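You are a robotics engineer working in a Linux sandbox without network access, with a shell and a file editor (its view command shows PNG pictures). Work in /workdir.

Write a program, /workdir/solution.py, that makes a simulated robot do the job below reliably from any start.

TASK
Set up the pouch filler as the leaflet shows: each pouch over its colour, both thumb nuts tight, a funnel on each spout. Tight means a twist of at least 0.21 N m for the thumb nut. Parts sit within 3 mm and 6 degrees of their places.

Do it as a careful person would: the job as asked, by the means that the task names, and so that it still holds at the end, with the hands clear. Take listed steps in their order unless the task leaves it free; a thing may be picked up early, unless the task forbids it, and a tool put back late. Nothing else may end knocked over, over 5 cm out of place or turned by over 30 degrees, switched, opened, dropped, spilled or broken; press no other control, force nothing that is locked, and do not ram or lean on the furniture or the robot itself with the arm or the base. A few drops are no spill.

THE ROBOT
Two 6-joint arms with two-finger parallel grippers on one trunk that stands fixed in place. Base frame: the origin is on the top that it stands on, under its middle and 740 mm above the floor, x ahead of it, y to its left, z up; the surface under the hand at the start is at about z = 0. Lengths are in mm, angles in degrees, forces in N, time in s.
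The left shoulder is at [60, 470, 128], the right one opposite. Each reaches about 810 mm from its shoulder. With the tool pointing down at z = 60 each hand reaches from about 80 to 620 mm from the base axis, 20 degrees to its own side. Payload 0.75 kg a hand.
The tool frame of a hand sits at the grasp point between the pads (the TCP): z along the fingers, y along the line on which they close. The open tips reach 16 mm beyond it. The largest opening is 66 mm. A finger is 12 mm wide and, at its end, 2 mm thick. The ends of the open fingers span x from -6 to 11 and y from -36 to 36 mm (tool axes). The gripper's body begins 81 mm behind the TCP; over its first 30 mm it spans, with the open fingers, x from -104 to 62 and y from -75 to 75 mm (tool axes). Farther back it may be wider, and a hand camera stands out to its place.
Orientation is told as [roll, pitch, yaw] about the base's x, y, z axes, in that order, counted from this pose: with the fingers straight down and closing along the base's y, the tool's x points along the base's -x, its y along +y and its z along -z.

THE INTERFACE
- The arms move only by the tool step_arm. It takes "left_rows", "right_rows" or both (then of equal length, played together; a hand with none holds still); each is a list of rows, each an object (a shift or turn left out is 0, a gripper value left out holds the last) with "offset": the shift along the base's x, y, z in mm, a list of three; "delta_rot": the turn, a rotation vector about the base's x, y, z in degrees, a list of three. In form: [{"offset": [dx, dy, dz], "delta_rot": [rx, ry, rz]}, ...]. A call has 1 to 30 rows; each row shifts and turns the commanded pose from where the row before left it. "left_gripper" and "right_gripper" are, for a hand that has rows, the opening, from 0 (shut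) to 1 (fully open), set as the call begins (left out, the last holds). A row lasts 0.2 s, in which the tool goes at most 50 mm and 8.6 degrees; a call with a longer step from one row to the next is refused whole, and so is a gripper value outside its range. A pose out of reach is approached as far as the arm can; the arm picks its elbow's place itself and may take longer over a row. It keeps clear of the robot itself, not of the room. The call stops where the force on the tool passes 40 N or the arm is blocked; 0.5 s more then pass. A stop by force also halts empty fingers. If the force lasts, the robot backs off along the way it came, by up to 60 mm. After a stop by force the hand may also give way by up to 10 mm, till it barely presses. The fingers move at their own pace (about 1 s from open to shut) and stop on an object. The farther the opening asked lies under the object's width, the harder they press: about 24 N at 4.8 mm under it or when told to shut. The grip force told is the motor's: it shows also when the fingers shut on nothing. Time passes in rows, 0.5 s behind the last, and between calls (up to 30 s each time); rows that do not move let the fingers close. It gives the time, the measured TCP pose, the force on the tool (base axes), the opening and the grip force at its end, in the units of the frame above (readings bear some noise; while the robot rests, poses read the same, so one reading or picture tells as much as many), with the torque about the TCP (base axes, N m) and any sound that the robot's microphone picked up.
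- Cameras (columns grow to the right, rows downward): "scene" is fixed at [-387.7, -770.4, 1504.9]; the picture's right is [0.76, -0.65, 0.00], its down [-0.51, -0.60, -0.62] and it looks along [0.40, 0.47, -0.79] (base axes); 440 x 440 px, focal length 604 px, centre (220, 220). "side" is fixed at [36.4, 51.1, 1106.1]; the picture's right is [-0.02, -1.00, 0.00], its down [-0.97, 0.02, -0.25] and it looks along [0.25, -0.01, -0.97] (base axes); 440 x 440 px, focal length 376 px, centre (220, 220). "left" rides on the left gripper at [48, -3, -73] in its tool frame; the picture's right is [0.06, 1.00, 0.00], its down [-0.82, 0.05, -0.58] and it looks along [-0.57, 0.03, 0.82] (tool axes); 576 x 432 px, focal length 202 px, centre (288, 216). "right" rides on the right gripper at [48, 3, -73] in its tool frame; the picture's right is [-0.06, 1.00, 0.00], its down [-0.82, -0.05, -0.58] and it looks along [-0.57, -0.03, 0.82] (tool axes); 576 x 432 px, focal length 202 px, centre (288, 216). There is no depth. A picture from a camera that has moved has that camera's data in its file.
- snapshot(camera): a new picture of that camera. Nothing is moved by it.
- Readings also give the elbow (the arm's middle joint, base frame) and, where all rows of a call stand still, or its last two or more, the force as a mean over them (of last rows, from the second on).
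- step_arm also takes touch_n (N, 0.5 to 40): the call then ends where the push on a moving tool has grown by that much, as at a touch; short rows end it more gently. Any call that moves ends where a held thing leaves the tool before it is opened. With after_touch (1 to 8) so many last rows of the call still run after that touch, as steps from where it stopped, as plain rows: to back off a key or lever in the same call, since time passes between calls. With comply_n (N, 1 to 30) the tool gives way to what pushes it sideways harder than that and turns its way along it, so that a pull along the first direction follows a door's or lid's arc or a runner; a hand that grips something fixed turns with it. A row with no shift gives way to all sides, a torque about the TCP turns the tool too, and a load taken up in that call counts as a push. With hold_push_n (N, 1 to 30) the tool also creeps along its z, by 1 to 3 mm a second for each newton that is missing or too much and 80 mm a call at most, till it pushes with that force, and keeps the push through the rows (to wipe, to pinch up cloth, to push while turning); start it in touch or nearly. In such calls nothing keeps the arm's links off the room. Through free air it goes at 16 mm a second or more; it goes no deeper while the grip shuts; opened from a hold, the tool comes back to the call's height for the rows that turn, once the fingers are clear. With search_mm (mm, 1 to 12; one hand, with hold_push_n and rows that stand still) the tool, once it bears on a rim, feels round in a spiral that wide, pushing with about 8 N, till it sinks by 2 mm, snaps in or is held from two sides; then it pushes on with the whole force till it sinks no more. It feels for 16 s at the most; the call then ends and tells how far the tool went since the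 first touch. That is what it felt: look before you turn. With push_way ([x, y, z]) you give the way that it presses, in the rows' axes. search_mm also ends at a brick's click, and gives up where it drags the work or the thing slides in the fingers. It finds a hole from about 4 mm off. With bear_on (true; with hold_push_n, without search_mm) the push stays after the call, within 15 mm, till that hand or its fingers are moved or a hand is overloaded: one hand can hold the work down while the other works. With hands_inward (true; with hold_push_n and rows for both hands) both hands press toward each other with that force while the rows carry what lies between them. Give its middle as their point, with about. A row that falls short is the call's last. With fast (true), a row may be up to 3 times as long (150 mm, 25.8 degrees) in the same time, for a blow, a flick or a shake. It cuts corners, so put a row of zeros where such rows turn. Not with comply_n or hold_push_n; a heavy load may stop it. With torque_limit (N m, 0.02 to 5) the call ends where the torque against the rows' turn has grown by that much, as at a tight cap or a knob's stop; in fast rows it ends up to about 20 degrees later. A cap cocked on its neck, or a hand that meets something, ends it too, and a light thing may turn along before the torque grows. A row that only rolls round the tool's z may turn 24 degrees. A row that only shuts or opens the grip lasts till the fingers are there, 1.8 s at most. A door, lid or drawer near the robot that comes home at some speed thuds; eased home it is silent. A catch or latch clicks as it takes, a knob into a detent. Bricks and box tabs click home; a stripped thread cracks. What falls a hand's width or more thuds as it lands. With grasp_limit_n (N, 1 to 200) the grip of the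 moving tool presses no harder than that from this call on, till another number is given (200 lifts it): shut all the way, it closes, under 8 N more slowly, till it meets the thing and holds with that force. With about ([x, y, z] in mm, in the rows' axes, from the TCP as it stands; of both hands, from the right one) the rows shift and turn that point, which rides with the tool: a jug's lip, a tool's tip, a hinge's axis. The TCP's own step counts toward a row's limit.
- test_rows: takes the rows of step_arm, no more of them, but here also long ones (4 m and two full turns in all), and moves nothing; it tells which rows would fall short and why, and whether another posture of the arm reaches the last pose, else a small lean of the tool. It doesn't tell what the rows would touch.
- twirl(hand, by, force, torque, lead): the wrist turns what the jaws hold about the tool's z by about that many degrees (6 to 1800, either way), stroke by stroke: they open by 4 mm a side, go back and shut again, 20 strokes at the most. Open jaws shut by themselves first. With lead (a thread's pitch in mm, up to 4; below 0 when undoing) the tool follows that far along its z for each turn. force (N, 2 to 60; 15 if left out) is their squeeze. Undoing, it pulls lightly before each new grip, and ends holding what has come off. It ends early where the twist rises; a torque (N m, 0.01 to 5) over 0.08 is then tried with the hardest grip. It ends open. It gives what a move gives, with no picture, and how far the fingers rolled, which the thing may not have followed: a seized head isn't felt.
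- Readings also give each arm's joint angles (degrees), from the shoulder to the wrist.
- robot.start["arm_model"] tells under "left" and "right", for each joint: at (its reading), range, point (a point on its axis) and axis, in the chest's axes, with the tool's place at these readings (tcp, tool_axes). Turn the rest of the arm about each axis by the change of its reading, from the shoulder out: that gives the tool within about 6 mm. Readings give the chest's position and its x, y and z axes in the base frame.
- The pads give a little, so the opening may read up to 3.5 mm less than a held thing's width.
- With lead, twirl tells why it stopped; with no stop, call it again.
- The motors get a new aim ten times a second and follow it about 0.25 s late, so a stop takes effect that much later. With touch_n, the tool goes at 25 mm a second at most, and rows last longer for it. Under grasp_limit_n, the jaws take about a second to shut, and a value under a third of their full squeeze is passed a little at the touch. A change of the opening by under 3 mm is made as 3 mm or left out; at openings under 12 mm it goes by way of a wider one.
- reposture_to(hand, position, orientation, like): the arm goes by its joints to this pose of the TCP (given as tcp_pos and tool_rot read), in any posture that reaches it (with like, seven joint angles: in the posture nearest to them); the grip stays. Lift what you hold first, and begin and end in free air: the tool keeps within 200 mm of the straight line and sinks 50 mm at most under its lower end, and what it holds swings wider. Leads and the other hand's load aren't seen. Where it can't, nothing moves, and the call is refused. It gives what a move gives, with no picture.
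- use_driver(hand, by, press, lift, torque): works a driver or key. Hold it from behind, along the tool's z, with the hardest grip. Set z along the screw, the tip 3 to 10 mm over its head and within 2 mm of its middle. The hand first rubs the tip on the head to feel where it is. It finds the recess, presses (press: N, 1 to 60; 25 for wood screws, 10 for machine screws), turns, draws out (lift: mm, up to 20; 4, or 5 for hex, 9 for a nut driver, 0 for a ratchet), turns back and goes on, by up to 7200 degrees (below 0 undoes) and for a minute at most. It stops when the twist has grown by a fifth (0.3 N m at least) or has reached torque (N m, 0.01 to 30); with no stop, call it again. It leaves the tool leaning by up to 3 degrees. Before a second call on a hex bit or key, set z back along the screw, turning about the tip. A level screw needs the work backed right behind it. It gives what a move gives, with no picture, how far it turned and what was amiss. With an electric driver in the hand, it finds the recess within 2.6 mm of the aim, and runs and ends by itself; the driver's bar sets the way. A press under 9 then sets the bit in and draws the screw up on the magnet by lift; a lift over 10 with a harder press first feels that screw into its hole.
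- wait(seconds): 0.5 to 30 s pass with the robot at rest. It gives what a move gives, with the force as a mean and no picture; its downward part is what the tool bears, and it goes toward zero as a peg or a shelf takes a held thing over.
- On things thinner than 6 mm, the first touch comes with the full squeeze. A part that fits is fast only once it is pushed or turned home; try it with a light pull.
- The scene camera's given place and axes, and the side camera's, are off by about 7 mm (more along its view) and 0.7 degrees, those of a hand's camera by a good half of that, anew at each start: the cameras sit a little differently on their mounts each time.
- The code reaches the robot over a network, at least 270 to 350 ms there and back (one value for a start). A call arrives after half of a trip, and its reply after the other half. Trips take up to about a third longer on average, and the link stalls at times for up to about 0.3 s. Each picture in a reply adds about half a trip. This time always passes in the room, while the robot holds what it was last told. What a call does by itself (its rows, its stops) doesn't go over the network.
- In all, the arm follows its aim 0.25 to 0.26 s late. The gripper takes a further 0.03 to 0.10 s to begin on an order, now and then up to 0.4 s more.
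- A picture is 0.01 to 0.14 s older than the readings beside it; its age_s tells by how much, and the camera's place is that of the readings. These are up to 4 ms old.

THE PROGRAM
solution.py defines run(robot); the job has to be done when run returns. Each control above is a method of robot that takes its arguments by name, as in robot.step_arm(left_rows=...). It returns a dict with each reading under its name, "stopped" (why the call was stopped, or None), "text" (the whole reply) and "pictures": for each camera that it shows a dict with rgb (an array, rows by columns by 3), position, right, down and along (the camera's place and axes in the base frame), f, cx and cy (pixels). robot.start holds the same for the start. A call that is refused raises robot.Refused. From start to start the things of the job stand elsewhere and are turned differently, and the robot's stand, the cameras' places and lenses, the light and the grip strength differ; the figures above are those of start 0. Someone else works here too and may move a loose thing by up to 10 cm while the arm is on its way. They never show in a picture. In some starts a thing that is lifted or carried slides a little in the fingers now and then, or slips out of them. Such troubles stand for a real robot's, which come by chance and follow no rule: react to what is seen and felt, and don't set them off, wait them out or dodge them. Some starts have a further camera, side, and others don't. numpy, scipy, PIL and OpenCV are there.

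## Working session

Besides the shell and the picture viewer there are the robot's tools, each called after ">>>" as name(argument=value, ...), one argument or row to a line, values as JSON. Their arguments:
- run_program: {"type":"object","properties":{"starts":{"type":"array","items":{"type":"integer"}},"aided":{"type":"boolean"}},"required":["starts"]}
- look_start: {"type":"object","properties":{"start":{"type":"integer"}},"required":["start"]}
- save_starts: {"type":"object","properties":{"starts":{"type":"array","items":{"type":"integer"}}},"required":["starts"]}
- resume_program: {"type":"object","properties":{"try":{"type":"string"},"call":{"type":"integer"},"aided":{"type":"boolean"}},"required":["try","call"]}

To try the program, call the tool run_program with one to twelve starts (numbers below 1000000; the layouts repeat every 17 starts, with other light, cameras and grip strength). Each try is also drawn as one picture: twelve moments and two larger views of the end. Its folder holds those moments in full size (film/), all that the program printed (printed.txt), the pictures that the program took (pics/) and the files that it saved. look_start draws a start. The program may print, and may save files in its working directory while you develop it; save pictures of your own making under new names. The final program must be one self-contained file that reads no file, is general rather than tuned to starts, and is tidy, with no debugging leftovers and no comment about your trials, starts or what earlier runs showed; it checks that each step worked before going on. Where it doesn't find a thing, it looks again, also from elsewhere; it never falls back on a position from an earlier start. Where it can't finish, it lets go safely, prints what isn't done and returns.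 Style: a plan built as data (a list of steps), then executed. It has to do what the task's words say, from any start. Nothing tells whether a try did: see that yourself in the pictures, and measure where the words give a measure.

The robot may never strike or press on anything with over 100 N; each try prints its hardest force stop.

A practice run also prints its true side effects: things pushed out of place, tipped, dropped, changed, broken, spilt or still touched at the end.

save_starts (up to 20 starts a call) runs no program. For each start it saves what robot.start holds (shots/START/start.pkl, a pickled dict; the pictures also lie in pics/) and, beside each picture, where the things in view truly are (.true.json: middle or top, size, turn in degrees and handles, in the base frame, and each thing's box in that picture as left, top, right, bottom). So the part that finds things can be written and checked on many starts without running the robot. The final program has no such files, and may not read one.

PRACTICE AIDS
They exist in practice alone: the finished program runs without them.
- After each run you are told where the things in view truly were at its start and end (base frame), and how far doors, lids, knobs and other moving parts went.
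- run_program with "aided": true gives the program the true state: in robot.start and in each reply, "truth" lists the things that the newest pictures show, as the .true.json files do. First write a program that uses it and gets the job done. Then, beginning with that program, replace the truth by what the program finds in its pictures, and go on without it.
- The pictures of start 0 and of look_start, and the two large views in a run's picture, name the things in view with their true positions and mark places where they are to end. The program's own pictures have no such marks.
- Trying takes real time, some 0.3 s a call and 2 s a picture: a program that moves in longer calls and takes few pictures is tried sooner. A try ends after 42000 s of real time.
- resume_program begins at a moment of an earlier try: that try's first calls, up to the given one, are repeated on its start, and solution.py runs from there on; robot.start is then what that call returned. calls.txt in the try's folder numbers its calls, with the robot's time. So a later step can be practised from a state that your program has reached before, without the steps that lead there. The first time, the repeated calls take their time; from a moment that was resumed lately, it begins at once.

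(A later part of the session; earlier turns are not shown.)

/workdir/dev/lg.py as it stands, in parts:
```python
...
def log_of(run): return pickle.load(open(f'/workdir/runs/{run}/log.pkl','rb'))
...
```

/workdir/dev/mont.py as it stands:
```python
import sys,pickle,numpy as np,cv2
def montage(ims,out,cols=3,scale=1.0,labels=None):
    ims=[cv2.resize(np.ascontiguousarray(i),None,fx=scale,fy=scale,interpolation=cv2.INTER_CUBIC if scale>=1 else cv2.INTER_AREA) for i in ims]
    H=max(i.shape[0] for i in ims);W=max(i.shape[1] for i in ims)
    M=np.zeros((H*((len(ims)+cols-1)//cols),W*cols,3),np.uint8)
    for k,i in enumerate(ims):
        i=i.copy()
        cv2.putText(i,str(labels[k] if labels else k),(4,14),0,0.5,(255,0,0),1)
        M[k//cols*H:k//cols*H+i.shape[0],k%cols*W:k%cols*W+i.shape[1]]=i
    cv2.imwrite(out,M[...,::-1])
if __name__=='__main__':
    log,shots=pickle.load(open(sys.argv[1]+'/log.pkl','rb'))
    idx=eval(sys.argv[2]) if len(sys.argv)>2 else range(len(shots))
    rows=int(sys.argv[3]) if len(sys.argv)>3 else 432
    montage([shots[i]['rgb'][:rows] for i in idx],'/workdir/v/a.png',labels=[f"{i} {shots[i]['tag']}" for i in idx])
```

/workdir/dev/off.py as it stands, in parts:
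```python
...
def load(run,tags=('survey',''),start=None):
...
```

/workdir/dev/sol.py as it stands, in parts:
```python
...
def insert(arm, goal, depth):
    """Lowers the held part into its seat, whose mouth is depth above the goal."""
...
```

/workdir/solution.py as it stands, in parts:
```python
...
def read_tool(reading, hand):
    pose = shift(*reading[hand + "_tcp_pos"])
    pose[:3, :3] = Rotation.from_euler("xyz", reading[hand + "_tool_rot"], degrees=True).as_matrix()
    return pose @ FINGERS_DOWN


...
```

```bash
cd /workdir/dev; cat tracing.py harness.py mk.sh ed.py tm.py calls.py lg.py br.py; ls ../runs/014_start0 | head -30
```

```text
TR=[]
def draw(v,scene,k=1,reach=2.5):
    im=cv2.resize(v.image[...,:3].astype(np.uint8),None,fx=k,fy=k,interpolation=cv2.INTER_CUBIC)
    for t in scene+v.fingers:
        if t.bearer not in(None,v.arm) or t.name=='leaflet': continue
        m=v.match(t,scene,reach)
        if m:
            for p,f,o in zip(v.project(m.points)[0],m.found,m.offsets):
                cv2.circle(im,tuple(np.round(((p+.5)*k-.5)*8).astype(int)),7 if k>1 else 5,(0,255,0) if f and abs(o)<.7 else (255,255,0) if f else (255,0,0),-1,shift=3)
    return im
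TN={'funnel':'small funnel','kale':'kale pouch','carrot':'carrot pouch'}
def err(t,p):
    mid=carry(p,t.shape.middle[None])[0]
    c=[x for x in LOG.truth or [] if TN.get(t.name,t.name) in x['name']]
    if not c: return ''
    c=min(c,key=lambda x:norm(x['centre']-mid)); d=(heading_of(p)-c['yaw']+90)%180-90
    return ' e%s y%.1f t%.1f/%s'%((mid-c['centre']-GAUGE).round(1),d if t.shape.period>45 else 0,tilt_of(p),c['tilt'])
GAUGE=np.zeros(3)
def trace(bench,view,*things):
    out=''; tag=__import__('sys')._getframe(2).f_code.co_name
    for t in things:
        if t: out+=' %s s%.2f/%d'%(t.name,*support([view],bench.scene,t))+err(t,view.tool@t.pose if t.bearer else t.pose)
    n=len(LOG.log)-1+BASE; print(' %d %s'%(n,tag),out,'slip',view.arm.slip.round(1))
    cv2.imwrite('t%03d_%s.jpg'%(n,tag),draw(view,bench.scene,2)[...,::-1])
def trace_survey(t,share,size):
    if share<.6: print('  survey',t.name,t.middle.round(),'%.2f/%d'%(share,size))
def trace_scene(b):
    global GAUGE
    c=[x for e in LOG.log if isinstance(e[2],dict) for x in e[2].get('truth') or [] if 'stand' in x['name']]
    if c and b.stand: GAUGE=np.r_[(b.stand.middle-c[-1]['centre'])[:2],0]
    print('scene',*['%s%s%s'%(t.name[:3],t.middle[:2].round().astype(int),'T%d'%tilt_of(t.pose) if tilt_of(t.pose)>3 else '') for t in b.scene if t not in b.seated and t.name in KINDS],'gauge',GAUGE[:2].round(1))
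BASE=0
def checkpoint(b,plan):
    n=len(LOG.log)-1+BASE; i=lambda t:b.scene.index(t) if t in b.scene else None
    D=dict(n=n,gauge=GAUGE,arms=[{k:v for k,v in a.__dict__.items() if k not in('robot','held')} for a in b.arms],busy=b.busy and b.busy.hand,
      scene=[(t.name,t.pose,t.shape.corners if t.name=='leaflet' else None) for t in b.scene],seated={i(t):p for t,p in b.seated.items()},
      room={k:v for k,v in b.room.__dict__.items() if k!='leaflets'},plan=[(s.name,i(s.thing)) for s in plan])
    _pk.dump(D,open('cp%03d.pkl'%n,'wb')); print('cp',n,end=' ')
def restore(b,path=None):
    global GAUGE,BASE
    D=_pk.load(open(path or RESUME,'rb')); GAUGE=D['gauge']; BASE=D['n']
    for a,d in zip(b.arms,D['arms']): a.__dict__.update(d)
    b.busy=next((a for a in b.arms if a.hand==D['busy']),None)
    b.scene=[Thing(n,Shape(('pale',c)) if n=='leaflet' else KINDS[n][0],p) for n,p,c in D['scene']]
    b.seated={b.scene[i]:p for i,p in D['seated'].items()}; b.stand=b.loose('stand')[0]
    b.room=Room.__new__(Room); b.room.__dict__.update(D['room'])
    plan=make_plan(['carrot','carrot','kale','kale'])
    for s,(n,i) in zip(plan,D['plan']): s.thing=None if i is None else b.scene[i]
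    return b,plan


import pickle as _pk, time as _time, traceback as _tb
np.set_printoptions(precision=2,suppress=True,linewidth=170)
class Logged:
    def __init__(s,robot):
        s._r=robot; s.start=robot.start; s.Refused=robot.Refused; s.log=[('start',{},robot.start)]; s.truth={}
    def __getattr__(s,n):
        f=getattr(s._r,n)
        def g(**k):
            try: r=f(**k)
            except s.Refused as e:
                s.log.append((n,k,str(e))); raise
            s.log.append((n,k,r))
            if r.get('truth'): s.truth=r['truth']
            return r
        return g
_run=run
def run(robot):
    r=Logged(robot); globals()['LOG']=r
    try: _run(r)
    except Exception: print(_tb.format_exc()[-1500:])
    finally: _pk.dump(r.log,open('log.pkl','wb'))
#!/bin/bash
# mk.sh - : only sol.py ; mk.sh final ; mk.sh dbg [run cp] 
cd /workdir/dev
( cat src/*.py tracing.py; echo "RESUME=None"; echo "import pickle as _pk" ) > sol.py
case "$1" in
 final) cat src/*.py | grep -v '#D$' > ../solution.py;;
 dbg) ( cat src/*.py tracing.py; if [ -n "$2" ]; then printf "RESUME='/workdir/runs/$2/cp%03d.pkl'\n" $3; else echo "RESUME=None"; fi; cat harness.py ) > ../solution.py;;
esac
def sub(f,*pairs):
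    p='/workdir/dev/'+(f if f.endswith('.py') else 'src/'+[x for x in __import__('os').listdir('/workdir/dev/src') if x.startswith(f+'_')][0]); s=open(p).read()
    for a,b in zip(pairs[::2],pairs[1::2]):
        assert s.count(a)==1,(s.count(a),a)
        s=s.replace(a,b)
    open(p,'w').write(s)
import sys,glob,cv2
from mont import montage
run=sys.argv[1]; F=sorted(glob.glob(f'/workdir/runs/{run}/t*.jpg'))
ns=[int(x) for x in sys.argv[2].split(',')]
F=[f for f in F if int(f.split('/t')[-1].split('_')[0]) in ns]
box=eval(sys.argv[3]) if len(sys.argv)>3 else (0,0,576,432); sc=float(sys.argv[4]) if len(sys.argv)>4 else .5
montage([cv2.imread(f)[2*box[1]:2*box[3],2*box[0]:2*box[2],::-1] for f in F],'/workdir/v/a.png',min(3,len(F)),sc,[f.split('/')[-1] for f in F])
from lg import *
L=log_of(sys.argv[1]); a,b=int(sys.argv[2]),int(sys.argv[3])
for i,(n,k,r) in list(enumerate(L))[a:b]:
    if isinstance(r,str): print(i,n,'REFUSED',r); continue
    h=k.get('hand') or ('left' if 'left_rows' in k else 'right')
    if n=='snapshot': print(i,'snap'); continue
    rows=k.get(h+'_rows',[]); tot=np.sum([x['offset'] for x in rows],0) if rows else ''
    ex={a:b for a,b in r.items() if not a.startswith(('left','right','chest','text','truth','pictures','time')) and b is not None}
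    print(i,n[:4],h[0],len(rows),tot,{a:(round(b,2) if isinstance(b,float) else b) for a,b in k.items() if 'rows' not in a and a not in('hand','like','position','orientation') and b is not None} or '','t%.0f'%r['time'],r[h+'_tcp_pos'],r[h+'_force'],'w',r[h+'_gripper_width'],r[h+'_finger_force'],ex or '')
    if len(sys.argv)>4: print('    ',r['text'][:int(sys.argv[4])].replace('\n',' | '))
import pickle,sys,time,os
os.system('/workdir/dev/mk.sh -')
from sol import *
import sol
from mont import montage
np.set_printoptions(precision=2,suppress=True,linewidth=170)
def log_of(run): return pickle.load(open(f'/workdir/runs/{run}/log.pkl','rb'))
def pics(log): 
    return [(i,k['camera'],r['pictures'][k['camera']],r) for i,(n,k,r) in enumerate(log) if n=='snapshot']
from lg import *
class R:
    def __init__(s,L): s.start=L[0][2]
def surveyed(run):
    f='/tmp/sv_%s.pkl'%run; L=log_of(run); b=Bench(R(L)); V=[]
    for a in b.arms:
        P=[p[2] for p in pics(L) if p[1]==a.hand][:12]; a.tone=table_tone(P); V+=[View(a,p,66) for p in P]
    b.interpret(V); return b,V,L
if __name__=='__main__':
  for run in ('008_start0','008_start2','008_start13'):
    b,V,L=surveyed(run)
    for name,pts in (('rack',[(x,y,40.3) for x in np.linspace(-110,110,20) for y in(-49.5,49.5)]),('stand',[(x,y,14) for x in np.linspace(-110,110,20) for y in(-58,58)]+[(x,y,14) for x in(-130,130) for y in range(-50,50,10)])):
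        t=b.loose(name)[0]; out=[]
        for v in V:
            p,d=v.project(carry(t.pose,np.array(pts))); ok=(d>20)&(d<350)&(p>3).all(1)&(p<(570,400)).all(1)
            ok[ok]=v.open_area()[p[ok,1].astype(int),p[ok,0].astype(int)]>0
            if ok.sum()>8:
                g=v.image[...,:3].mean(2); ref=np.percentile(g[v.colours['table']>200],60); x=sample(g,p[ok][None])[0]/ref
                out.append('%.2f-%.2f'%tuple(np.percentile(x,[25,85])))
        print(run,name,int(ref),*out)
calls.txt
cp054.pkl
cp087.pkl
cp120.pkl
cp157.pkl
cp197.pkl
cp240.pkl
cp280.pkl
cp319.pkl
cp360.pkl
cp398.pkl
cp462.pkl
cp506.pkl
cp544.pkl
cp583.pkl
cp616.pkl
cp657.pkl
film
film.png
log.pkl
pics
printed.txt
solution.py
t058_pick.jpg
t061_pick.jpg
t071_pick.jpg
t077_put_down.jpg
t087_put_down.jpg
t094_pick.jpg
t096_pick.jpg
```

View /workdir/runs/014_start0/film.png

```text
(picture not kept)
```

```bash
cd /workdir/dev; python3 calls.py 014_start0 376 400; python3 calls.py 014_start0 387 391 900;  python3 calls.py 014_start0 482 500; python3 tm.py 014_start0 379,382,398,484,487,506 "(130,60,450,380)" 0.8
```

```text
376 step l 13 [126.38  62.16 128.71]  t658 [299.2, 218.5, 204.8] [1.0, -0.4, -1.7] w 27.7 23.8 
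377 step l 7 [ 68.42 -27.99 -11.14]  t660 [367.5, 194.2, 199.9] [-2.1, 1.4, -0.5] w 27.7 24.0 
378 step l 2 [-1.85 -0.05 -2.55]  t661 [368.5, 193.3, 199.7] [0.2, -0.7, 1.1] w 27.7 24.2 
379 snap
380 step l 6 [  4.26   3.47 -26.41]  t664 [371.6, 195.7, 173.2] [0.2, 0.4, 1.1] w 27.7 23.4 
381 step l 5 [-5.79 -1.68  8.51]  t666 [368.3, 195.2, 172.0] [1.5, -1.9, 0.0] w 27.7 23.7 
382 snap
383 step l 5 [  5.31   0.93 -15.11]  t668 [369.4, 194.1, 166.3] [0.2, -0.8, 1.2] w 27.7 23.4 
384 step l 2 [-1.27  2.09 -0.12]  t670 [368.9, 195.9, 165.7] [-1.8, 1.2, 0.4] w 27.7 23.7 
385 step l 2 [ 0.56 -4.17  2.5 ]  t671 [370.2, 194.7, 167.0] [-1.2, 2.4, -0.9] w 27.7 23.6 
386 step l 2 [-3.11  2.4   5.06]  t672 [368.6, 194.8, 165.8] [2.0, -1.3, 0.2] w 27.7 23.7 
387 step l 2 [0.13 1.81 0.1 ]  t673 [368.5, 195.3, 165.9] [0.0, -0.5, -0.6] w 27.7 24.1 
388 step l 5 [  1.84  -1.52 -13.87]  t675 [369.7, 195.6, 162.3] [-0.6, 0.3, 2.0] w 27.7 23.9 
389 step l 2 [ 0.02  0.64 -5.33]  t676 [369.1, 194.5, 158.8] [-1.5, 0.8, 7.6] w 27.7 23.4 
390 twir l 0  {'by': 1800, 'force': 15, 'torque': 0.3, 'lead': 1.25} t738 [369.2, 194.1, 146.4] [-0.9, 1.0, -0.7] w 43.9 0.0 {'fingers rolled': 940.0, 'strokes': 6}
391 twir l 0  {'by': 1800, 'force': 15, 'torque': 0.3, 'lead': 1.25} t766 [368.0, 195.7, 146.3] [-0.5, 0.6, -0.1] w 43.5 0.0 {'stopped': 'the twist at the wrist rose to the torque asked for', 'fingers rolled': 110.0, 'strokes': 3}
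392 repo l 0   t767 [368.1, 195.6, 146.3] [-0.3, 0.5, -0.8] w 43.5 0.1 
393 step l 2 [ 0.1 -0.1  0. ]  t768 [368.1, 195.6, 146.5] [-0.6, 1.0, -0.4] w 43.5 0.1 
394 step l 3 [0. 0. 0.] {'left_gripper': 0.64} t769 [368.1, 195.6, 146.6] [-1.0, 0.0, -0.9] w 43.5 0.0 
395 step l 5 [-0.04  0.25 13.4 ]  t771 [368.5, 195.8, 153.0] [1.1, -0.2, -1.7] w 43.5 0.0 
396 step l 5 [-0.85  0.15 15.6 ]  t773 [368.0, 195.6, 167.8] [0.7, -0.5, -1.5] w 43.5 0.1 
397 step l 7 [ 0.16  1.88 33.99]  t775 [369.0, 195.9, 201.7] [0.0, 0.5, -2.0] w 43.5 0.1 
398 snap
399 step l 2 [-3.27  1.61 16.99]  t777 [366.5, 196.3, 218.8] [0.9, 0.3, -1.3] w 43.5 0.1 
387 step l 2 [0.13 1.81 0.1 ]  t673 [368.5, 195.3, 165.9] [0.0, -0.5, -0.6] w 27.7 24.1 
     time: 673.2 | left_tcp_pos: [368.5, 195.3, 165.9] | left_tool_rot: [-1.1, 7.3, -159.0] | left_force: [0.0, -0.5, -0.6] | left_wrist_torque: [-0.07, -0.07, 0.0] | left_gripper_width: 27.7 | left_finger_force: 24.1 | left_joint angles: [45.1, 9.8, 0.0, 89.8, -7.3, 78.5, -112.5] | left_elbow: [137.0, 392.1, 413.9] | right_tcp_pos: [326.2, -401.8, 305.9] | right_tool_rot: [0.0, -0.7, -0.3] | right_force: [0.4, 0.1, 0.1] | right_wrist_torque: [-0.03, 0.02, 0.03] | right_gripper_width: 27.1 | right_finger_force: 0.0 | right_joint angles: [14.5, -14.7, 0.0, 90.8, -0.2, 103.3, 14.8] | right_elbow: [42.0, -475.2, 433.0] | left joints allow a turn about the tool's z of: [60.0, -280.0] | chest position: [-0.2, 0.2, 128.1] | chest axes: [[1.0, 0.0, 0.0], [0.0, 1.0, 0.0], [0.0, 0.0, 1.0]]
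388 step l 5 [  1.84  -1.52 -13.87]  t675 [369.7, 195.6, 162.3] [-0.6, 0.3, 2.0] w 27.7 23.9 
     time: 675.1 | left_tcp_pos: [369.7, 195.6, 162.3] | left_tool_rot: [-0.9, 7.9, -159.0] | left_force: [-0.6, 0.3, 2.0] | left_wrist_torque: [0.01, 0.0, -0.01] | left_gripper_width: 27.7 | left_finger_force: 23.9 | left_joint angles: [45.2, 9.8, 0.0, 90.5, -7.8, 77.5, -112.2] | left_elbow: [137.0, 392.1, 413.9] | right_tcp_pos: [326.2, -401.8, 305.9] | right_tool_rot: [0.0, -0.7, -0.3] | right_force: [-0.4, 0.2, -0.3] | right_wrist_torque: [-0.03, 0.01, 0.0] | right_gripper_width: 27.1 | right_finger_force: 0.1 | right_joint angles: [14.5, -14.7, 0.0, 90.8, -0.2, 103.3, 14.8] | right_elbow: [42.0, -475.2, 433.0] | left joints allow a turn about the tool's z of: [60.0, -280.0] | chest position: [-0.2, 0.2, 128.1] | chest axes: [[1.0, 0.0, 0.0], [0.0, 1.0, 0.0], [0.0, 0.0, 1.0]]
389 step l 2 [ 0.02  0.64 -5.33]  t676 [369.1, 194.5, 158.8] [-1.5, 0.8, 7.6] w 27.7 23.4 
     time: 676.3 | left_tcp_pos: [369.1, 194.5, 158.8] | left_tool_rot: [-1.1, 7.4, -159.1] | left_force: [-1.5, 0.8, 7.6] | left_wrist_torque: [0.13, 0.16, 0.03] | left_gripper_width: 27.7 | left_finger_force: 23.4 | left_joint angles: [45.2, 10.1, 0.0, 90.6, -7.4, 77.3, -112.4] | left_elbow: [138.9, 390.9, 413.2] | right_tcp_pos: [326.2, -401.8, 305.9] | right_tool_rot: [0.0, -0.7, -0.3] | right_force: [-0.3, 0.6, -0.3] | right_wrist_torque: [-0.01, 0.02, 0.01] | right_gripper_width: 27.1 | right_finger_force: 0.0 | right_joint angles: [14.5, -14.7, 0.0, 90.8, -0.2, 103.3, 14.8] | right_elbow: [42.0, -475.2, 433.0] | left joints allow a turn about the tool's z of: [60.0, -280.0] | chest position: [-0.2, 0.2, 128.1] | chest axes: [[1.0, 0.0, 0.0001], [0.0, 1.0, 0.0], [-0.0001, 0.0, 1.0]]
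390 twir l 0  {'by': 1800, 'force': 15, 'torque': 0.3, 'lead': 1.25} t738 [369.2, 194.1, 146.4] [-0.9, 1.0, -0.7] w 43.9 0.0 {'fingers rolled': 940.0, 'strokes': 6}
     time: 738.5 | left_tcp_pos: [369.2, 194.1, 146.4] | left_tool_rot: [-5.7, 3.8, 163.9] | left_force: [-0.9, 1.0, -0.7] | left_mean force: [-1.11, 1.14, -1.63] | left_wrist_torque: [-0.06, -0.02, 0.01] | left_gripper_width: 43.9 | left_finger_force: 0.0 | left_joint angles: [45.0, 11.7, 0.0, 90.8, -7.0, 77.0, -149.5] | left_elbow: [143.9, 386.1, 410.1] | right_tcp_pos: [326.2, -401.7, 306.0] | right_tool_rot: [0.0, -0.7, -0.4] | right_force: [-0.1, 0.3, 0.6] | right_mean force: [-0.07, -0.02, -0.19] | right_wrist_torque: [-0.02, -0.01, -0.01] | right_gripper_width: 27.1 | right_finger_force: 0.0 | right_joint angles: [14.5, -14.7, 0.0, 90.8, -0.2, 103.3, 14.8] | right_elbow: [42.0, -475.2, 433.0] | chest position: [-0.2, 0.2, 128.1] | chest axes: [[1.0, 0.0, 0.0], [0.0, 1.0, 0.0], [0.0, 0.0, 1.0]] | fingers rolled: 940.0 | strokes: 6
482 step r 9 [140.09 -16.64   1.16]  t936 [370.4, -97.1, 202.3] [-3.0, -2.8, -1.9] w 27.7 24.4 
483 step r 2 [ 0.01  0.47 -2.91]  t937 [371.2, -96.7, 201.8] [0.4, 0.7, 1.0] w 27.7 23.6 
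484 snap
485 step r 5 [ -0.98  -0.92 -17.03]  t939 [370.6, -96.5, 172.4] [2.3, 3.3, -0.3] w 27.7 24.1 
486 step r 2 [ 0.89  4.56 -5.58]  t941 [370.9, -94.8, 176.1] [-1.6, -3.0, -1.1] w 27.7 24.5 
487 snap
488 step r 2 [ 0.45 -3.87 -0.19]  t942 [371.3, -94.9, 171.6] [1.5, 2.1, 0.4] w 27.7 23.9 
489 step r 5 [  1.     1.82 -13.57]  t944 [372.7, -94.3, 165.8] [0.5, 0.4, 1.1] w 27.7 23.8 
490 step r 2 [-2.15  1.82  4.23]  t946 [371.1, -95.1, 166.4] [-2.3, -2.6, -1.3] w 27.7 23.8 
491 step r 2 [0.42 2.72 1.55]  t947 [371.0, -93.2, 167.7] [-1.7, -1.8, -1.0] w 27.7 23.9 
492 step r 2 [ 1.69 -4.71  8.64]  t948 [374.4, -95.5, 166.6] [3.0, 4.0, 0.2] w 27.7 23.9 
493 step r 2 [-5.35  3.92 -3.18]  t949 [370.5, -92.7, 165.7] [2.9, 2.6, 1.6] w 27.7 23.1 
494 step r 5 [  4.42  -2.56 -16.25]  t951 [370.0, -92.2, 165.6] [-1.0, -0.5, 13.2] w 27.7 23.8 
495 step r 18 [0. 0. 0.]  t955 [370.3, -93.1, 165.6] [-0.6, 0.4, 9.1] w 27.7 24.2 
496 twir r 0  {'by': 1800, 'force': 15, 'torque': 0.3, 'lead': 1.25} t980 [369.8, -102.3, 160.7] [-0.8, -1.0, 0.5] w 0.0 17.7 {'stopped': 'the grip shut on nothing', 'heard': 'thud', 'fingers rolled': 260.0, 'strokes': 2}
497 twir r 0  {'by': 1800, 'force': 15, 'torque': 0.3, 'lead': 1.25} t982 [369.8, -102.3, 160.6] [-0.1, -0.7, 0.8] w 0.0 17.5 {'stopped': 'the jaws are shut, and hold nothing', 'fingers rolled': 0.0, 'strokes': 0}
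498 twir r 0  {'by': 1800, 'force': 15, 'torque': 0.3, 'lead': 1.25} t985 [369.8, -102.3, 160.5] [-1.5, -0.9, -0.7] w 0.0 17.9 {'stopped': 'the jaws are shut, and hold nothing', 'fingers rolled': 0.0, 'strokes': 0}
499 twir r 0  {'by': 1800, 'force': 15, 'torque': 0.3, 'lead': 1.25} t987 [369.8, -102.3, 160.4] [-0.3, -0.8, -0.6] w 0.0 18.0 {'stopped': 'the jaws are shut, and hold nothing', 'fingers rolled': 0.0, 'strokes': 0}
```

View /workdir/v/a.png

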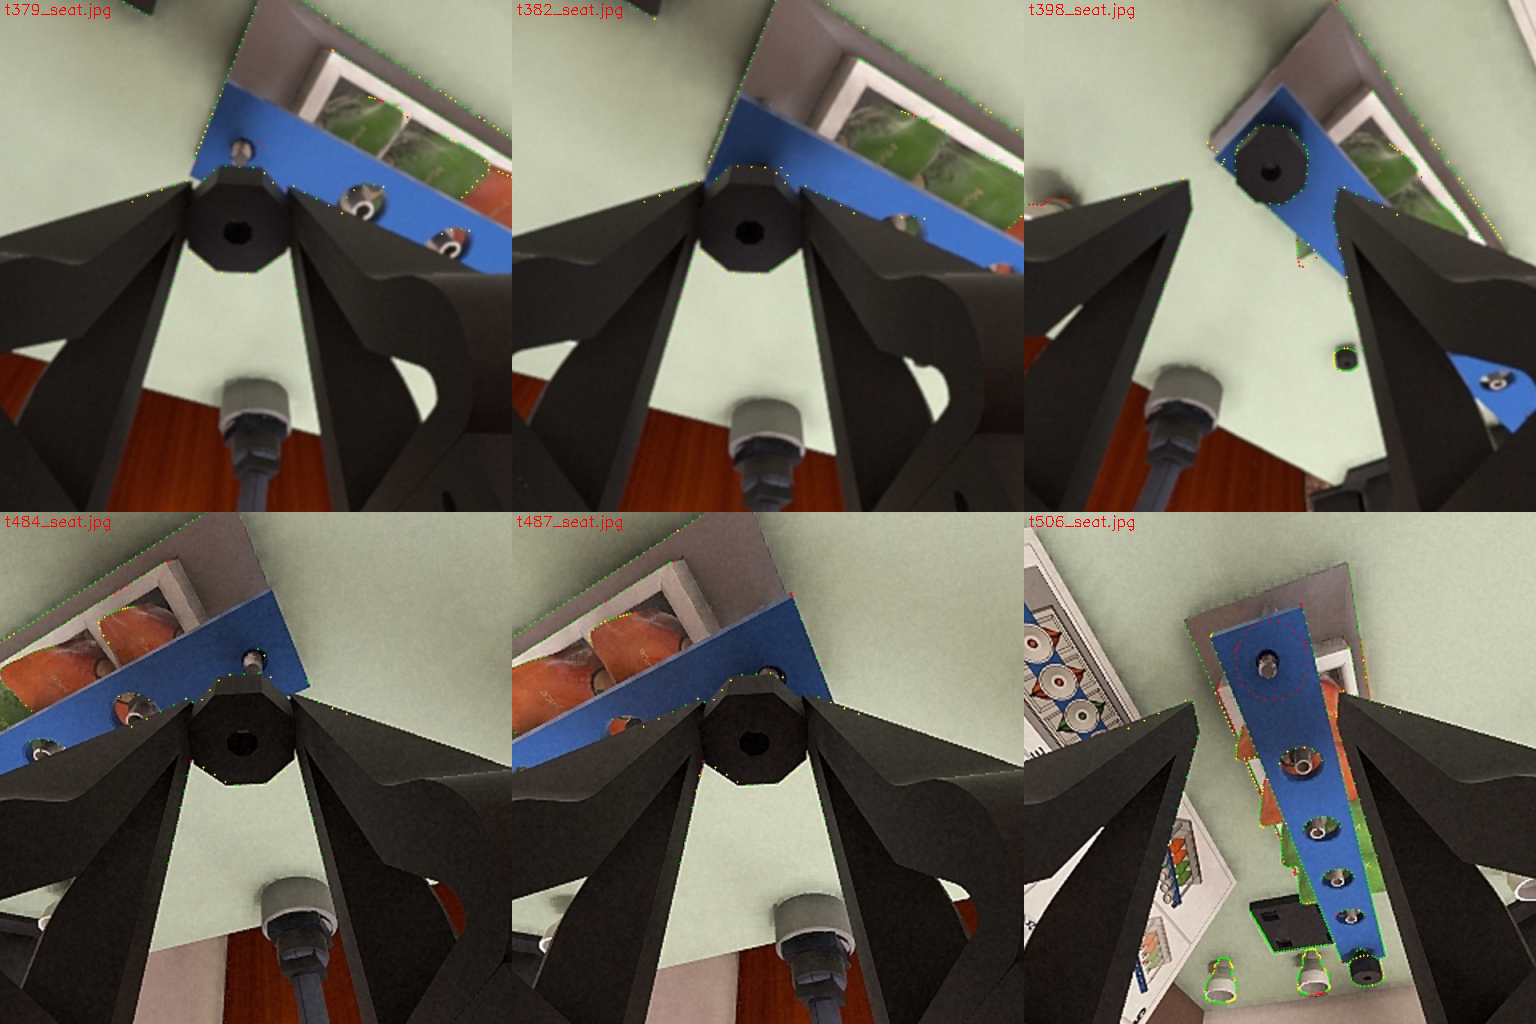

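```bash
cd /workdir/dev; cat > /tmp/a.py <<'E'
import sys; sys.path.insert(0,'/workdir/dev')
from lg import *
L=log_of('014_start0')
last=None
for i,(n,k,r) in enumerate(L):
    if isinstance(r,dict) and r.get('truth') and (i<3 or 360<i<400 or 478<i<510 or i>650):
        for t in r['truth']:
            if 'nut' in t['name'] or 'bridge' in t['name'] or (i==0): print(i,{a:b for a,b in t.items() if a!='box'})
print(L[391][2]['text'])
E
python3 /tmp/a.py | cut -c1-330 | awk '!s[substr($0,4)]++' | head -70; ls ../shots | head; cat ../start0/pics/000_side.true.json 2>/dev/null | head -c 1500; ls ../runs/014_start0 | grep -v '^t[0-9]\|^cp'
```

```text
0 {'name': 'filling stand', 'centre': [368.0, 49.0, 71.0], 'size': [335.0, 131.0, 141.0], 'yaw': -89.0, 'tilt': 0, 'foot_top_z': [0.0, 141.0]}
0 {'name': 'pouch rack', 'centre': [294.0, 376.0, 20.0], 'size': [236.0, 103.0, 40.0], 'yaw': -96.0, 'tilt': 0, 'foot_top_z': [0.0, 40.0]}
0 {'name': 'blue bridge', 'centre': [245.0, 27.0, 5.0], 'size': [336.0, 44.0, 10.0], 'yaw': -89.0, 'tilt': 0, 'foot_top_z': [0.0, 10.0]}
0 {'name': 'empty kale pouch', 'centre': [123.0, 65.0, 60.0], 'size': [89.0, 36.0, 119.0], 'yaw': 15.0, 'tilt': 0, 'foot_top_z': [0.0, 119.0]}
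0 {'name': 'small funnel', 'centre': [459.0, 458.0, 28.0], 'size': [52.0, 52.0, 56.0], 'yaw': 87.0, 'tilt': 0, 'foot_top_z': [0.0, 56.0]}
0 {'name': 'empty kale pouch', 'centre': [454.0, -312.0, 60.0], 'size': [89.0, 36.0, 119.0], 'yaw': -89.0, 'tilt': 0, 'foot_top_z': [0.0, 119.0]}
0 {'name': 'small funnel', 'centre': [671.0, 289.0, 28.0], 'size': [52.0, 52.0, 56.0], 'yaw': -48.0, 'tilt': 0, 'foot_top_z': [0.0, 56.0]}
0 {'name': 'empty carrot pouch', 'centre': [150.0, -306.0, 60.0], 'size': [89.0, 36.0, 119.0], 'yaw': 144.0, 'tilt': 0, 'foot_top_z': [0.0, 119.0]}
0 {'name': 'small funnel', 'centre': [146.0, 266.0, 28.0], 'size': [52.0, 52.0, 56.0], 'yaw': -176.0, 'tilt': 0, 'foot_top_z': [0.0, 56.0]}
0 {'name': 'empty carrot pouch', 'centre': [335.0, -225.0, 60.0], 'size': [89.0, 36.0, 119.0], 'yaw': -176.0, 'tilt': 0, 'foot_top_z': [0.0, 119.0]}
0 {'name': 'small funnel', 'centre': [618.0, 440.0, 28.0], 'size': [52.0, 52.0, 56.0], 'yaw': -162.0, 'tilt': 0, 'foot_top_z': [0.0, 56.0]}
0 {'name': 'thumb nut', 'centre': [171.0, 170.0, 10.0], 'size': [31.0, 31.0, 19.0], 'yaw': -46.0, 'tilt': 0, 'foot_top_z': [0.0, 19.0]}
0 {'name': 'thumb nut', 'centre': [477.0, 207.0, 10.0], 'size': [31.0, 31.0, 19.0], 'yaw': 76.0, 'tilt': 0, 'foot_top_z': [0.0, 19.0]}
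0 {'name': 'leaflet', 'centre': [611.0, 10.0, 133.0], 'size': [420.0, 193.0, 265.0], 'yaw': -90.0, 'tilt': 0, 'foot_top_z': [0.0, 265.0]}
0 {'name': 'funnel holder', 'centre': [448.0, 345.0, 7.0], 'size': [135.0, 135.0, 14.0], 'yaw': -90.0, 'tilt': 0, 'foot_top_z': [0.0, 14.0]}
0 {'name': 'pusher', 'centre': [398.0, -405.0, 39.0], 'size': [50.0, 50.0, 78.0], 'yaw': -90.0, 'tilt': 0, 'foot_top_z': [0.0, 78.0]}
361 {'name': 'blue bridge', 'centre': [369.0, 48.0, 124.0], 'size': [336.0, 44.0, 10.0], 'yaw': 91.0, 'tilt': 0, 'foot_top_z': [119.0, 129.0]}
361 {'name': 'thumb nut', 'centre': [171.0, 170.0, 10.0], 'size': [31.0, 31.0, 19.0], 'yaw': -46.0, 'tilt': 0, 'foot_top_z': [0.0, 19.0]}
361 {'name': 'thumb nut', 'centre': [221.0, -83.0, 10.0], 'size': [31.0, 31.0, 19.0], 'yaw': 31.0, 'tilt': 0, 'foot_top_z': [0.0, 19.0]}
371 {'name': 'thumb nut', 'centre': [170.0, 170.0, 10.0], 'size': [31.0, 31.0, 19.0], 'yaw': -46.0, 'tilt': 0, 'foot_top_z': [0.0, 19.0]}
373 {'name': 'thumb nut', 'centre': [170.0, 170.0, 23.0], 'size': [31.0, 31.0, 19.0], 'yaw': -47.0, 'tilt': 1, 'foot_top_z': [14.0, 33.0]}
374 {'name': 'thumb nut', 'centre': [169.0, 170.0, 65.0], 'size': [31.0, 31.0, 19.0], 'yaw': -47.0, 'tilt': 0, 'foot_top_z': [56.0, 75.0]}
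376 {'name': 'thumb nut', 'centre': [292.0, 225.0, 190.0], 'size': [31.0, 31.0, 19.0], 'yaw': -112.0, 'tilt': 7, 'foot_top_z': [178.0, 201.0]}
377 {'name': 'thumb nut', 'centre': [363.0, 198.0, 187.0], 'size': [31.0, 31.0, 19.0], 'yaw': -134.0, 'tilt': 1, 'foot_top_z': [177.0, 197.0]}
378 {'name': 'thumb nut', 'centre': [364.0, 197.0, 187.0], 'size': [31.0, 31.0, 19.0], 'yaw': -134.0, 'tilt': 0, 'foot_top_z': [177.0, 196.0]}
380 {'name': 'thumb nut', 'centre': [367.0, 200.0, 160.0], 'size': [31.0, 31.0, 19.0], 'yaw': -134.0, 'tilt': 0, 'foot_top_z': [150.0, 170.0]}
381 {'name': 'thumb nut', 'centre': [364.0, 199.0, 159.0], 'size': [31.0, 31.0, 19.0], 'yaw': -133.0, 'tilt': 0, 'foot_top_z': [149.0, 169.0]}
382 {'name': 'thumb nut', 'centre': [364.0, 199.0, 159.0], 'size': [31.0, 31.0, 19.0], 'yaw': -133.0, 'tilt': 0, 'foot_top_z': [150.0, 169.0]}
383 {'name': 'thumb nut', 'centre': [366.0, 198.0, 153.0], 'size': [31.0, 31.0, 19.0], 'yaw': -134.0, 'tilt': 1, 'foot_top_z': [144.0, 163.0]}
384 {'name': 'thumb nut', 'centre': [365.0, 200.0, 153.0], 'size': [31.0, 31.0, 19.0], 'yaw': -134.0, 'tilt': 0, 'foot_top_z': [143.0, 162.0]}
385 {'name': 'thumb nut', 'centre': [366.0, 198.0, 154.0], 'size': [31.0, 31.0, 19.0], 'yaw': -134.0, 'tilt': 0, 'foot_top_z': [144.0, 164.0]}
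386 {'name': 'thumb nut', 'centre': [365.0, 199.0, 153.0], 'size': [31.0, 31.0, 19.0], 'yaw': -134.0, 'tilt': 1, 'foot_top_z': [143.0, 162.0]}
387 {'name': 'thumb nut', 'centre': [364.0, 199.0, 153.0], 'size': [31.0, 31.0, 19.0], 'yaw': -134.0, 'tilt': 0, 'foot_top_z': [143.0, 162.0]}
388 {'name': 'thumb nut', 'centre': [366.0, 200.0, 149.0], 'size': [31.0, 31.0, 19.0], 'yaw': -134.0, 'tilt': 1, 'foot_top_z': [139.0, 159.0]}
389 {'name': 'thumb nut', 'centre': [365.0, 199.0, 146.0], 'size': [31.0, 31.0, 19.0], 'yaw': -134.0, 'tilt': 0, 'foot_top_z': [136.0, 156.0]}
390 {'name': 'blue bridge', 'centre': [368.0, 48.0, 124.0], 'size': [336.0, 44.0, 10.0], 'yaw': 91.0, 'tilt': 0, 'foot_top_z': [119.0, 129.0]}
390 {'name': 'thumb nut', 'centre': [365.0, 199.0, 143.0], 'size': [31.0, 31.0, 19.0], 'yaw': 10.0, 'tilt': 0, 'foot_top_z': [133.0, 152.0]}
391 {'name': 'thumb nut', 'centre': [365.0, 199.0, 142.0], 'size': [31.0, 31.0, 19.0], 'yaw': -113.0, 'tilt': 0, 'foot_top_z': [133.0, 152.0]}
479 {'name': 'thumb nut', 'centre': [243.0, -136.0, 64.0], 'size': [31.0, 31.0, 19.0], 'yaw': 30.0, 'tilt': 1, 'foot_top_z': [55.0, 74.0]}
481 {'name': 'thumb nut', 'centre': [232.0, -83.0, 186.0], 'size': [31.0, 31.0, 19.0], 'yaw': 25.0, 'tilt': 6, 'foot_top_z': [175.0, 198.0]}
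482 {'name': 'thumb nut', 'centre': [371.0, -99.0, 187.0], 'size': [31.0, 31.0, 19.0], 'yaw': 1.0, 'tilt': 0, 'foot_top_z': [178.0, 197.0]}
483 {'name': 'thumb nut', 'centre': [372.0, -98.0, 187.0], 'size': [31.0, 31.0, 19.0], 'yaw': 1.0, 'tilt': 0, 'foot_top_z': [177.0, 196.0]}
485 {'name': 'thumb nut', 'centre': [371.0, -98.0, 157.0], 'size': [31.0, 31.0, 19.0], 'yaw': 1.0, 'tilt': 1, 'foot_top_z': [148.0, 167.0]}
486 {'name': 'thumb nut', 'centre': [372.0, -96.0, 161.0], 'size': [31.0, 31.0, 19.0], 'yaw': 1.0, 'tilt': 0, 'foot_top_z': [152.0, 171.0]}
488 {'name': 'thumb nut', 'centre': [372.0, -97.0, 157.0], 'size': [31.0, 31.0, 19.0], 'yaw': 1.0, 'tilt': 0, 'foot_top_z': [147.0, 166.0]}
489 {'name': 'thumb nut', 'centre': [373.0, -96.0, 151.0], 'size': [31.0, 31.0, 19.0], 'yaw': 1.0, 'tilt': 1, 'foot_top_z': [141.0, 161.0]}
490 {'name': 'thumb nut', 'centre': [372.0, -97.0, 151.0], 'size': [31.0, 31.0, 19.0], 'yaw': 1.0, 'tilt': 1, 'foot_top_z': [142.0, 161.0]}
491 {'name': 'thumb nut', 'centre': [372.0, -95.0, 153.0], 'size': [31.0, 31.0, 19.0], 'yaw': 1.0, 'tilt': 1, 'foot_top_z': [143.0, 162.0]}
492 {'name': 'thumb nut', 'centre': [375.0, -97.0, 151.0], 'size': [31.0, 31.0, 19.0], 'yaw': 1.0, 'tilt': 0, 'foot_top_z': [142.0, 161.0]}
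493 {'name': 'thumb nut', 'centre': [371.0, -95.0, 151.0], 'size': [31.0, 31.0, 19.0], 'yaw': 1.0, 'tilt': 0, 'foot_top_z': [141.0, 160.0]}
494 {'name': 'thumb nut', 'centre': [371.0, -94.0, 151.0], 'size': [31.0, 31.0, 19.0], 'yaw': 1.0, 'tilt': 0, 'foot_top_z': [141.0, 160.0]}
496 {'name': 'thumb nut', 'centre': [628.0, -215.0, 11.0], 'size': [31.0, 31.0, 19.0], 'yaw': 141.0, 'tilt': 174, 'foot_top_z': [-1.0, 23.0]}
651 {'name': 'blue bridge', 'centre': [367.0, 49.0, 124.0], 'size': [336.0, 44.0, 10.0], 'yaw': 91.0, 'tilt': 0, 'foot_top_z': [119.0, 129.0]}
time: 765.7
left_tcp_pos: [368.0, 195.7, 146.3]
left_tool_rot: [-0.4, 7.3, -139.1]
left_force: [-0.5, 0.6, -0.1]
left_mean force: [-1.29, 1.28, 0.33]
left_wrist_torque: [0.03, 0.02, 0.04]
left_gripper_width: 43.5
left_finger_force: 0.0
left_joint angles: [45.2, 11.6, 0.0, 91.0, -7.5, 77.4, -92.3]
left_elbow: [143.9, 386.1, 410.1]
right_tcp_pos: [326.2, -401.7, 306.0]
right_tool_rot: [0.0, -0.7, -0.4]
right_force: [0.0, 0.3, 0.4]
right_mean force: [0.01, 0.09, -0.05]
right_wrist_torque: [-0.01, 0.0, 0.0]
right_gripper_width: 27.1
right_finger_force: 0.0
0
1
10
11
12
13
14
15
16
2
calls.txt
film
film.png
log.pkl
pics
printed.txt
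solution.py
```

```bash
cd /workdir; ls shots/0 shots/0/pics start0/pics; python3 - <<'E'
import json,glob
for f in glob.glob('shots/0/pics/*side*.true.json'):
    d=json.load(open(f)); 
    for t in (d if isinstance(d,list) else d.items()): print(t)
E
cat runs/014_start0/calls.txt | tail -5
```

```text
shots/0:
pics
start.pkl

shots/0/pics:
000_left.json
000_left.png
000_left.true.json
000_right.json
000_right.png
000_right.true.json
000_scene.json
000_scene.png
000_scene.true.json
000_side.json
000_side.png
000_side.true.json

start0/pics:
000_left.json
000_left.png
000_right.json
000_right.png
000_scene.json
000_scene.png
000_side.json
000_side.png
('time_s', 0.0)
('things', [{'name': 'filling stand', 'centre': [368.0, 49.0, 71.0], 'size': [335.0, 131.0, 141.0], 'yaw': -89.0, 'tilt': 0, 'foot_top_z': [0.0, 141.0], 'box': [160, 182, 275, 227]}, {'name': 'pouch rack', 'centre': [294.0, 376.0, 20.0], 'size': [236.0, 103.0, 40.0], 'yaw': -96.0, 'tilt': 0, 'foot_top_z': [0.0, 40.0], 'box': [65, 210, 150, 250]}, {'name': 'blue bridge', 'centre': [245.0, 27.0, 5.0], 'size': [336.0, 44.0, 10.0], 'yaw': -89.0, 'tilt': 0, 'foot_top_z': [0.0, 10.0], 'box': [168, 235, 283, 253]}, {'name': 'empty kale pouch', 'centre': [123.0, 65.0, 60.0], 'size': [89.0, 36.0, 119.0], 'yaw': 15.0, 'tilt': 0, 'foot_top_z': [0.0, 119.0], 'box': [206, 267, 221, 300]}, {'name': 'small funnel', 'centre': [459.0, 458.0, 28.0], 'size': [52.0, 52.0, 56.0], 'yaw': 87.0, 'tilt': 0, 'foot_top_z': [0.0, 56.0], 'box': [69, 164, 89, 182]}, {'name': 'empty kale pouch', 'centre': [454.0, -312.0, 60.0], 'size': [89.0, 36.0, 119.0], 'yaw': -89.0, 'tilt': 0, 'foot_top_z': [0.0, 119.0], 'box': [321, 159, 357, 181]}, {'name': 'small funnel', 'centre': [671.0, 289.0, 28.0], 'size': [52.0, 52.0, 56.0], 'yaw': -48.0, 'tilt':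 0, 'foot_top_z': [0.0, 56.0], 'box': [130, 99, 148, 119]}, {'name': 'empty carrot pouch', 'centre': [150.0, -306.0, 60.0], 'size': [89.0, 36.0, 119.0], 'yaw': 144.0, 'tilt': 0, 'foot_top_z': [0.0, 119.0], 'box': [334, 258, 360, 286]}, {'name': 'small funnel', 'centre': [146.0, 266.0, 28.0], 'size': [52.0, 52.0, 56.0], 'yaw': -176.0, 'tilt': 0, 'foot_top_z': [0.0, 56.0], 'box': [130, 268, 150, 287]}, {'name': 'empty carrot pouch', 'centre': [335.0, -225.0, 60.0], 'size': [89.0, 36.0, 119.0], 'yaw': -176.0, 'tilt': 0, 'foot_top_z': [0.0, 119.0], 'box': [302, 200, 318, 225]}, {'name': 'small funnel', 'centre': [618.0, 440.0, 28.0], 'size': [52.0, 52.0, 56.0], 'yaw': -162.0, 'tilt': 0, 'foot_top_z': [0.0, 56.0], 'box': [80, 115, 98, 135]}, {'name': 'thumb nut', 'centre': [171.0, 170.0, 10.0], 'size': [31.0, 31.0, 19.0], 'yaw': -46.0, 'tilt': 0, 'foot_top_z': [0.0, 19.0], 'box': [171, 264, 182, 275]}, {'name': 'thumb nut', 'centre': [477.0, 207.0, 10.0], 'size': [31.0, 31.0, 19.0], 'yaw': 76.0, 'tilt': 0, 'foot_top_z': [0.0, 19.0], 'box': [160, 165, 170, 172]}, {'name': 'leaflet', 'centre': [611.0, 10.0, 133.0], 'size': [420.0, 193.0, 265.0], 'yaw': -90.0, 'tilt': 0, 'foot_top_z': [0.0, 265.0], 'box': [148, 61, 312, 160]}, {'name': 'funnel holder', 'centre': [448.0, 345.0, 7.0], 'size': [135.0, 135.0, 14.0], 'yaw': -90.0, 'tilt': 0, 'foot_top_z': [0.0, 14.0], 'box': [99, 160, 136, 202]}, {'name': 'pusher', 'centre': [398.0, -405.0, 39.0], 'size': [50.0, 50.0, 78.0], 'yaw': -90.0, 'tilt': 0, 'foot_top_z': [0.0, 78.0], 'box': [359, 176, 384, 198]}])
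654 1244.5 s step_arm
655 1246.3 s step_arm
656 1248.5 s step_arm
657 1248.8 s snapshot
658 1253.4 s step_arm
```

View /workdir/start0/pics/000_side.png

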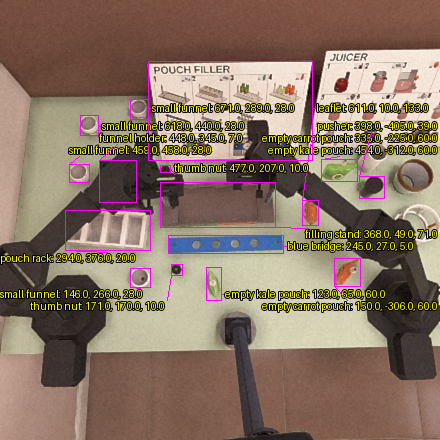

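```bash
cd /workdir/dev; cat > exp6.py <<'E'
def run(robot):
    def say(tag,r):
        t=[x for x in r.get('truth',[]) if 'nut' in x['name'] and x['centre'][2]>100]
        print(tag,r['left_tcp_pos'],r['left_tool_rot'],r['left_force'],r['left_wrist_torque'],r['left_gripper_width'],r['stopped'],r.get('heard'),[(x['centre'],x['yaw'],x['foot_top_z']) for x in t])
    z={'offset':[0,0,0]}
    say('start',robot.start)
    say('grip',robot.step_arm(left_rows=[z]*5,left_gripper=0,grasp_limit_n=200))
    T=read_tool(robot.start,'left'); ax=T[:3,2]
    for i in range(16):
        r=robot.step_arm(left_rows=[{'delta_rot':(ax*6).tolist()},z,z]); say(i,r)
    robot.snapshot(camera='left')
E
cat src/a*.py exp6.py > ../solution.py
```

```text
(no output)
```

>>> resume_program(
  try="014_start0",
  call=392,
  aided=true,
)

```text
start 0: the program ran to its end; ended at 791 s after 18 calls; force stops 0; side effects: pf nut0 is still touched; picture: runs/015_start0/film.png
truly, at the start (base frame, mm): filling stand middle [368.0, 49.0, 71.0], turned -89.0 degrees; pouch rack middle [294.0, 376.0, 20.0], turned -96.0 degrees; blue bridge middle [245.0, 27.0, 5.0], turned -89.0 degrees; empty kale pouch middle [123.0, 65.0, 60.0], turned 15.0 degrees; small funnel middle [459.0, 458.0, 28.0], turned 87.0 degrees; empty kale pouch middle [454.0, -312.0, 60.0], turned -89.0 degrees; small funnel middle [671.0, 289.0, 28.0], turned -48.0 degrees; empty carrot pouch middle [150.0, -306.0, 60.0], turned 144.0 degrees; small funnel middle [146.0, 266.0, 28.0], turned -176.0 degrees; empty carrot pouch middle [335.0, -225.0, 60.0], turned -176.0 degrees; small funnel middle [618.0, 440.0, 28.0], turned -162.0 degrees; thumb nut middle [171.0, 170.0, 10.0], turned -46.0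 degrees; thumb nut middle [477.0, 207.0, 10.0], turned 76.0 degrees; leaflet middle [611.0, 10.0, 133.0], turned -90.0 degrees; funnel holder middle [448.0, 345.0, 7.0], turned -90.0 degrees; pusher middle [398.0, -405.0, 39.0], turned -90.0 degrees
truly, at the end (base frame, mm): filling stand middle [368.0, 49.0, 71.0], turned -89.0 degrees; pouch rack middle [369.0, 48.0, 28.0], turned -89.0 degrees; blue bridge middle [368.0, 48.0, 124.0], turned 91.0 degrees; empty kale pouch middle [366.0, 133.0, 72.0], turned -178.0 degrees; small funnel middle [459.0, 458.0, 28.0], turned 87.0 degrees; empty kale pouch middle [368.0, 76.0, 72.0], turned 1.0 degrees; small funnel middle [671.0, 289.0, 28.0], turned -48.0 degrees; empty carrot pouch middle [369.0, -38.0, 72.0], turned 180.0 degrees; small funnel middle [146.0, 266.0, 28.0], turned -176.0 degrees; empty carrot pouch middle [372.0, 19.0, 72.0], turned -172.0 degrees; small funnel middle [618.0, 440.0, 28.0], turned -162.0 degrees; thumb nut middle [365.0, 199.0, 142.0], turned 164.0 degrees; thumb nut middle [221.0, -83.0, 10.0], turned 31.0 degrees; funnel holder middle [448.0, 345.0, 7.0], turned -90.0 degrees; auger middle [288.0, -410.0, 49.0], turned -90.0 degrees; pusher middle [398.0, -405.0, 39.0], turned -90.0 degrees
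 152.0])]
grip [369.0, 194.7, 146.3] [0.0, 7.3, -139.1] [1.7, -2.0, -0.8] [-0.03, -0.01, 0.01] 27.7 None None [([365.0, 199.0, 142.0], -113.0, [133.0, 152.0])]
0 [369.1, 194.6, 146.3] [-0.8, 7.3, -144.9] [2.0, -3.0, -0.5] [0.08, 0.03, 0.02] 27.7 None None [([365.0, 199.0, 142.0], -119.0, [133.0, 152.0])]
1 [369.1, 194.6, 146.3] [-1.5, 7.2, -150.8] [3.2, -3.7, -0.1] [0.06, 0.01, 0.07] 27.7 None None [([365.0, 199.0, 142.0], -125.0, [133.0, 152.0])]
2 [369.1, 194.6, 146.2] [-2.1, 6.8, -156.5] [2.7, -3.0, -0.3] [0.13, 0.01, 0.06] 27.7 None None [([365.0, 199.0, 142.0], -131.0, [133.0, 152.0])]
3 [369.2, 194.5, 146.2] [-2.8, 6.5, -162.8] [1.4, -1.7, -0.7] [-0.03, -0.06, 0.03] 27.7 None None [([365.0, 199.0, 142.0], -137.0, [133.0, 152.0])]
4 [369.2, 194.5, 146.1] [-3.4, 5.8, -168.9] [2.5, -2.0, -1.0] [-0.07, -0.1, 0.02] 27.7 None None [([365.0, 199.0, 142.0], -143.0, [133.0, 152.0])]
5 [369.2, 194.4, 146.1] [-4.0, 5.5, -174.7] [2.3, -1.8, 0.8] [0.05, -0.02, 0.04] 27.7 None None [([365.0, 199.0, 142.0], -149.0, [133.0, 152.0])]
6 [369.2, 194.4, 146.1] [-4.5, 4.7, 179.2] [3.0, -1.8, -1.0] [-0.08, -0.12, 0.01] 27.7 None None [([365.0, 199.0, 142.0], -155.0, [133.0, 152.0])]
7 [369.2, 194.3, 146.1] [-5.1, 4.2, 173.2] [1.8, -1.6, -0.6] [-0.07, -0.09, 0.03] 27.7 None None [([365.0, 199.0, 142.0], -161.0, [133.0, 152.0])]
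8 [369.2, 194.4, 146.0] [-5.3, 3.4, 167.3] [0.9, -0.8, -0.1] [0.02, -0.08, 0.02] 27.7 None None [([365.0, 199.0, 142.0], -167.0, [133.0, 152.0])]
9 [369.2, 194.3, 146.1] [-5.6, 2.8, 161.1] [2.0, -1.1, -1.7] [-0.02, -0.15, 0.02] 27.7 None None [([365.0, 199.0, 142.0], -173.0, [133.0, 152.0])]
10 [369.2, 194.3, 146.1] [-5.9, 2.1, 155.4] [1.7, -2.5, -1.8] [-0.05, -0.1, 0.02] 27.7 None None [([365.0, 199.0, 142.0], -179.0, [133.0, 152.0])]
11 [369.1, 194.2, 146.1] [-6.1, 1.3, 149.4] [1.9, -2.8, -0.8] [-0.04, -0.14, 0.01] 27.7 None None [([365.0, 199.0, 142.0], 175.0, [133.0, 152.0])]
12 [369.1, 194.2, 146.0] [-6.0, 0.4, 143.3] [1.8, -2.2, 0.1] [0.07, -0.12, 0.04] 27.7 None None [([365.0, 199.0, 142.0], 169.0, [133.0, 152.0])]
13 [368.9, 194.2, 145.9] [-6.1, 0.0, 139.3] [2.5, -2.5, -0.2] [0.0, -0.15, 0.05] 27.7 None None [([365.0, 199.0, 142.0], 165.0, [133.0, 152.0])]
14 [368.9, 194.1, 146.1] [-6.4, 0.0, 138.9] [4.6, -1.9, -0.2] [-0.21, 0.06, 0.01] 27.7 None None [([365.0, 199.0, 142.0], 164.0, [133.0, 152.0])]
15 [368.9, 193.9, 146.4] [-6.9, 0.0, 138.5] [4.5, -2.3, 0.0] [-0.22, 0.0, 0.06] 27.7 None None [([365.0, 199.0, 142.0], 164.0, [133.0, 152.0])]
```

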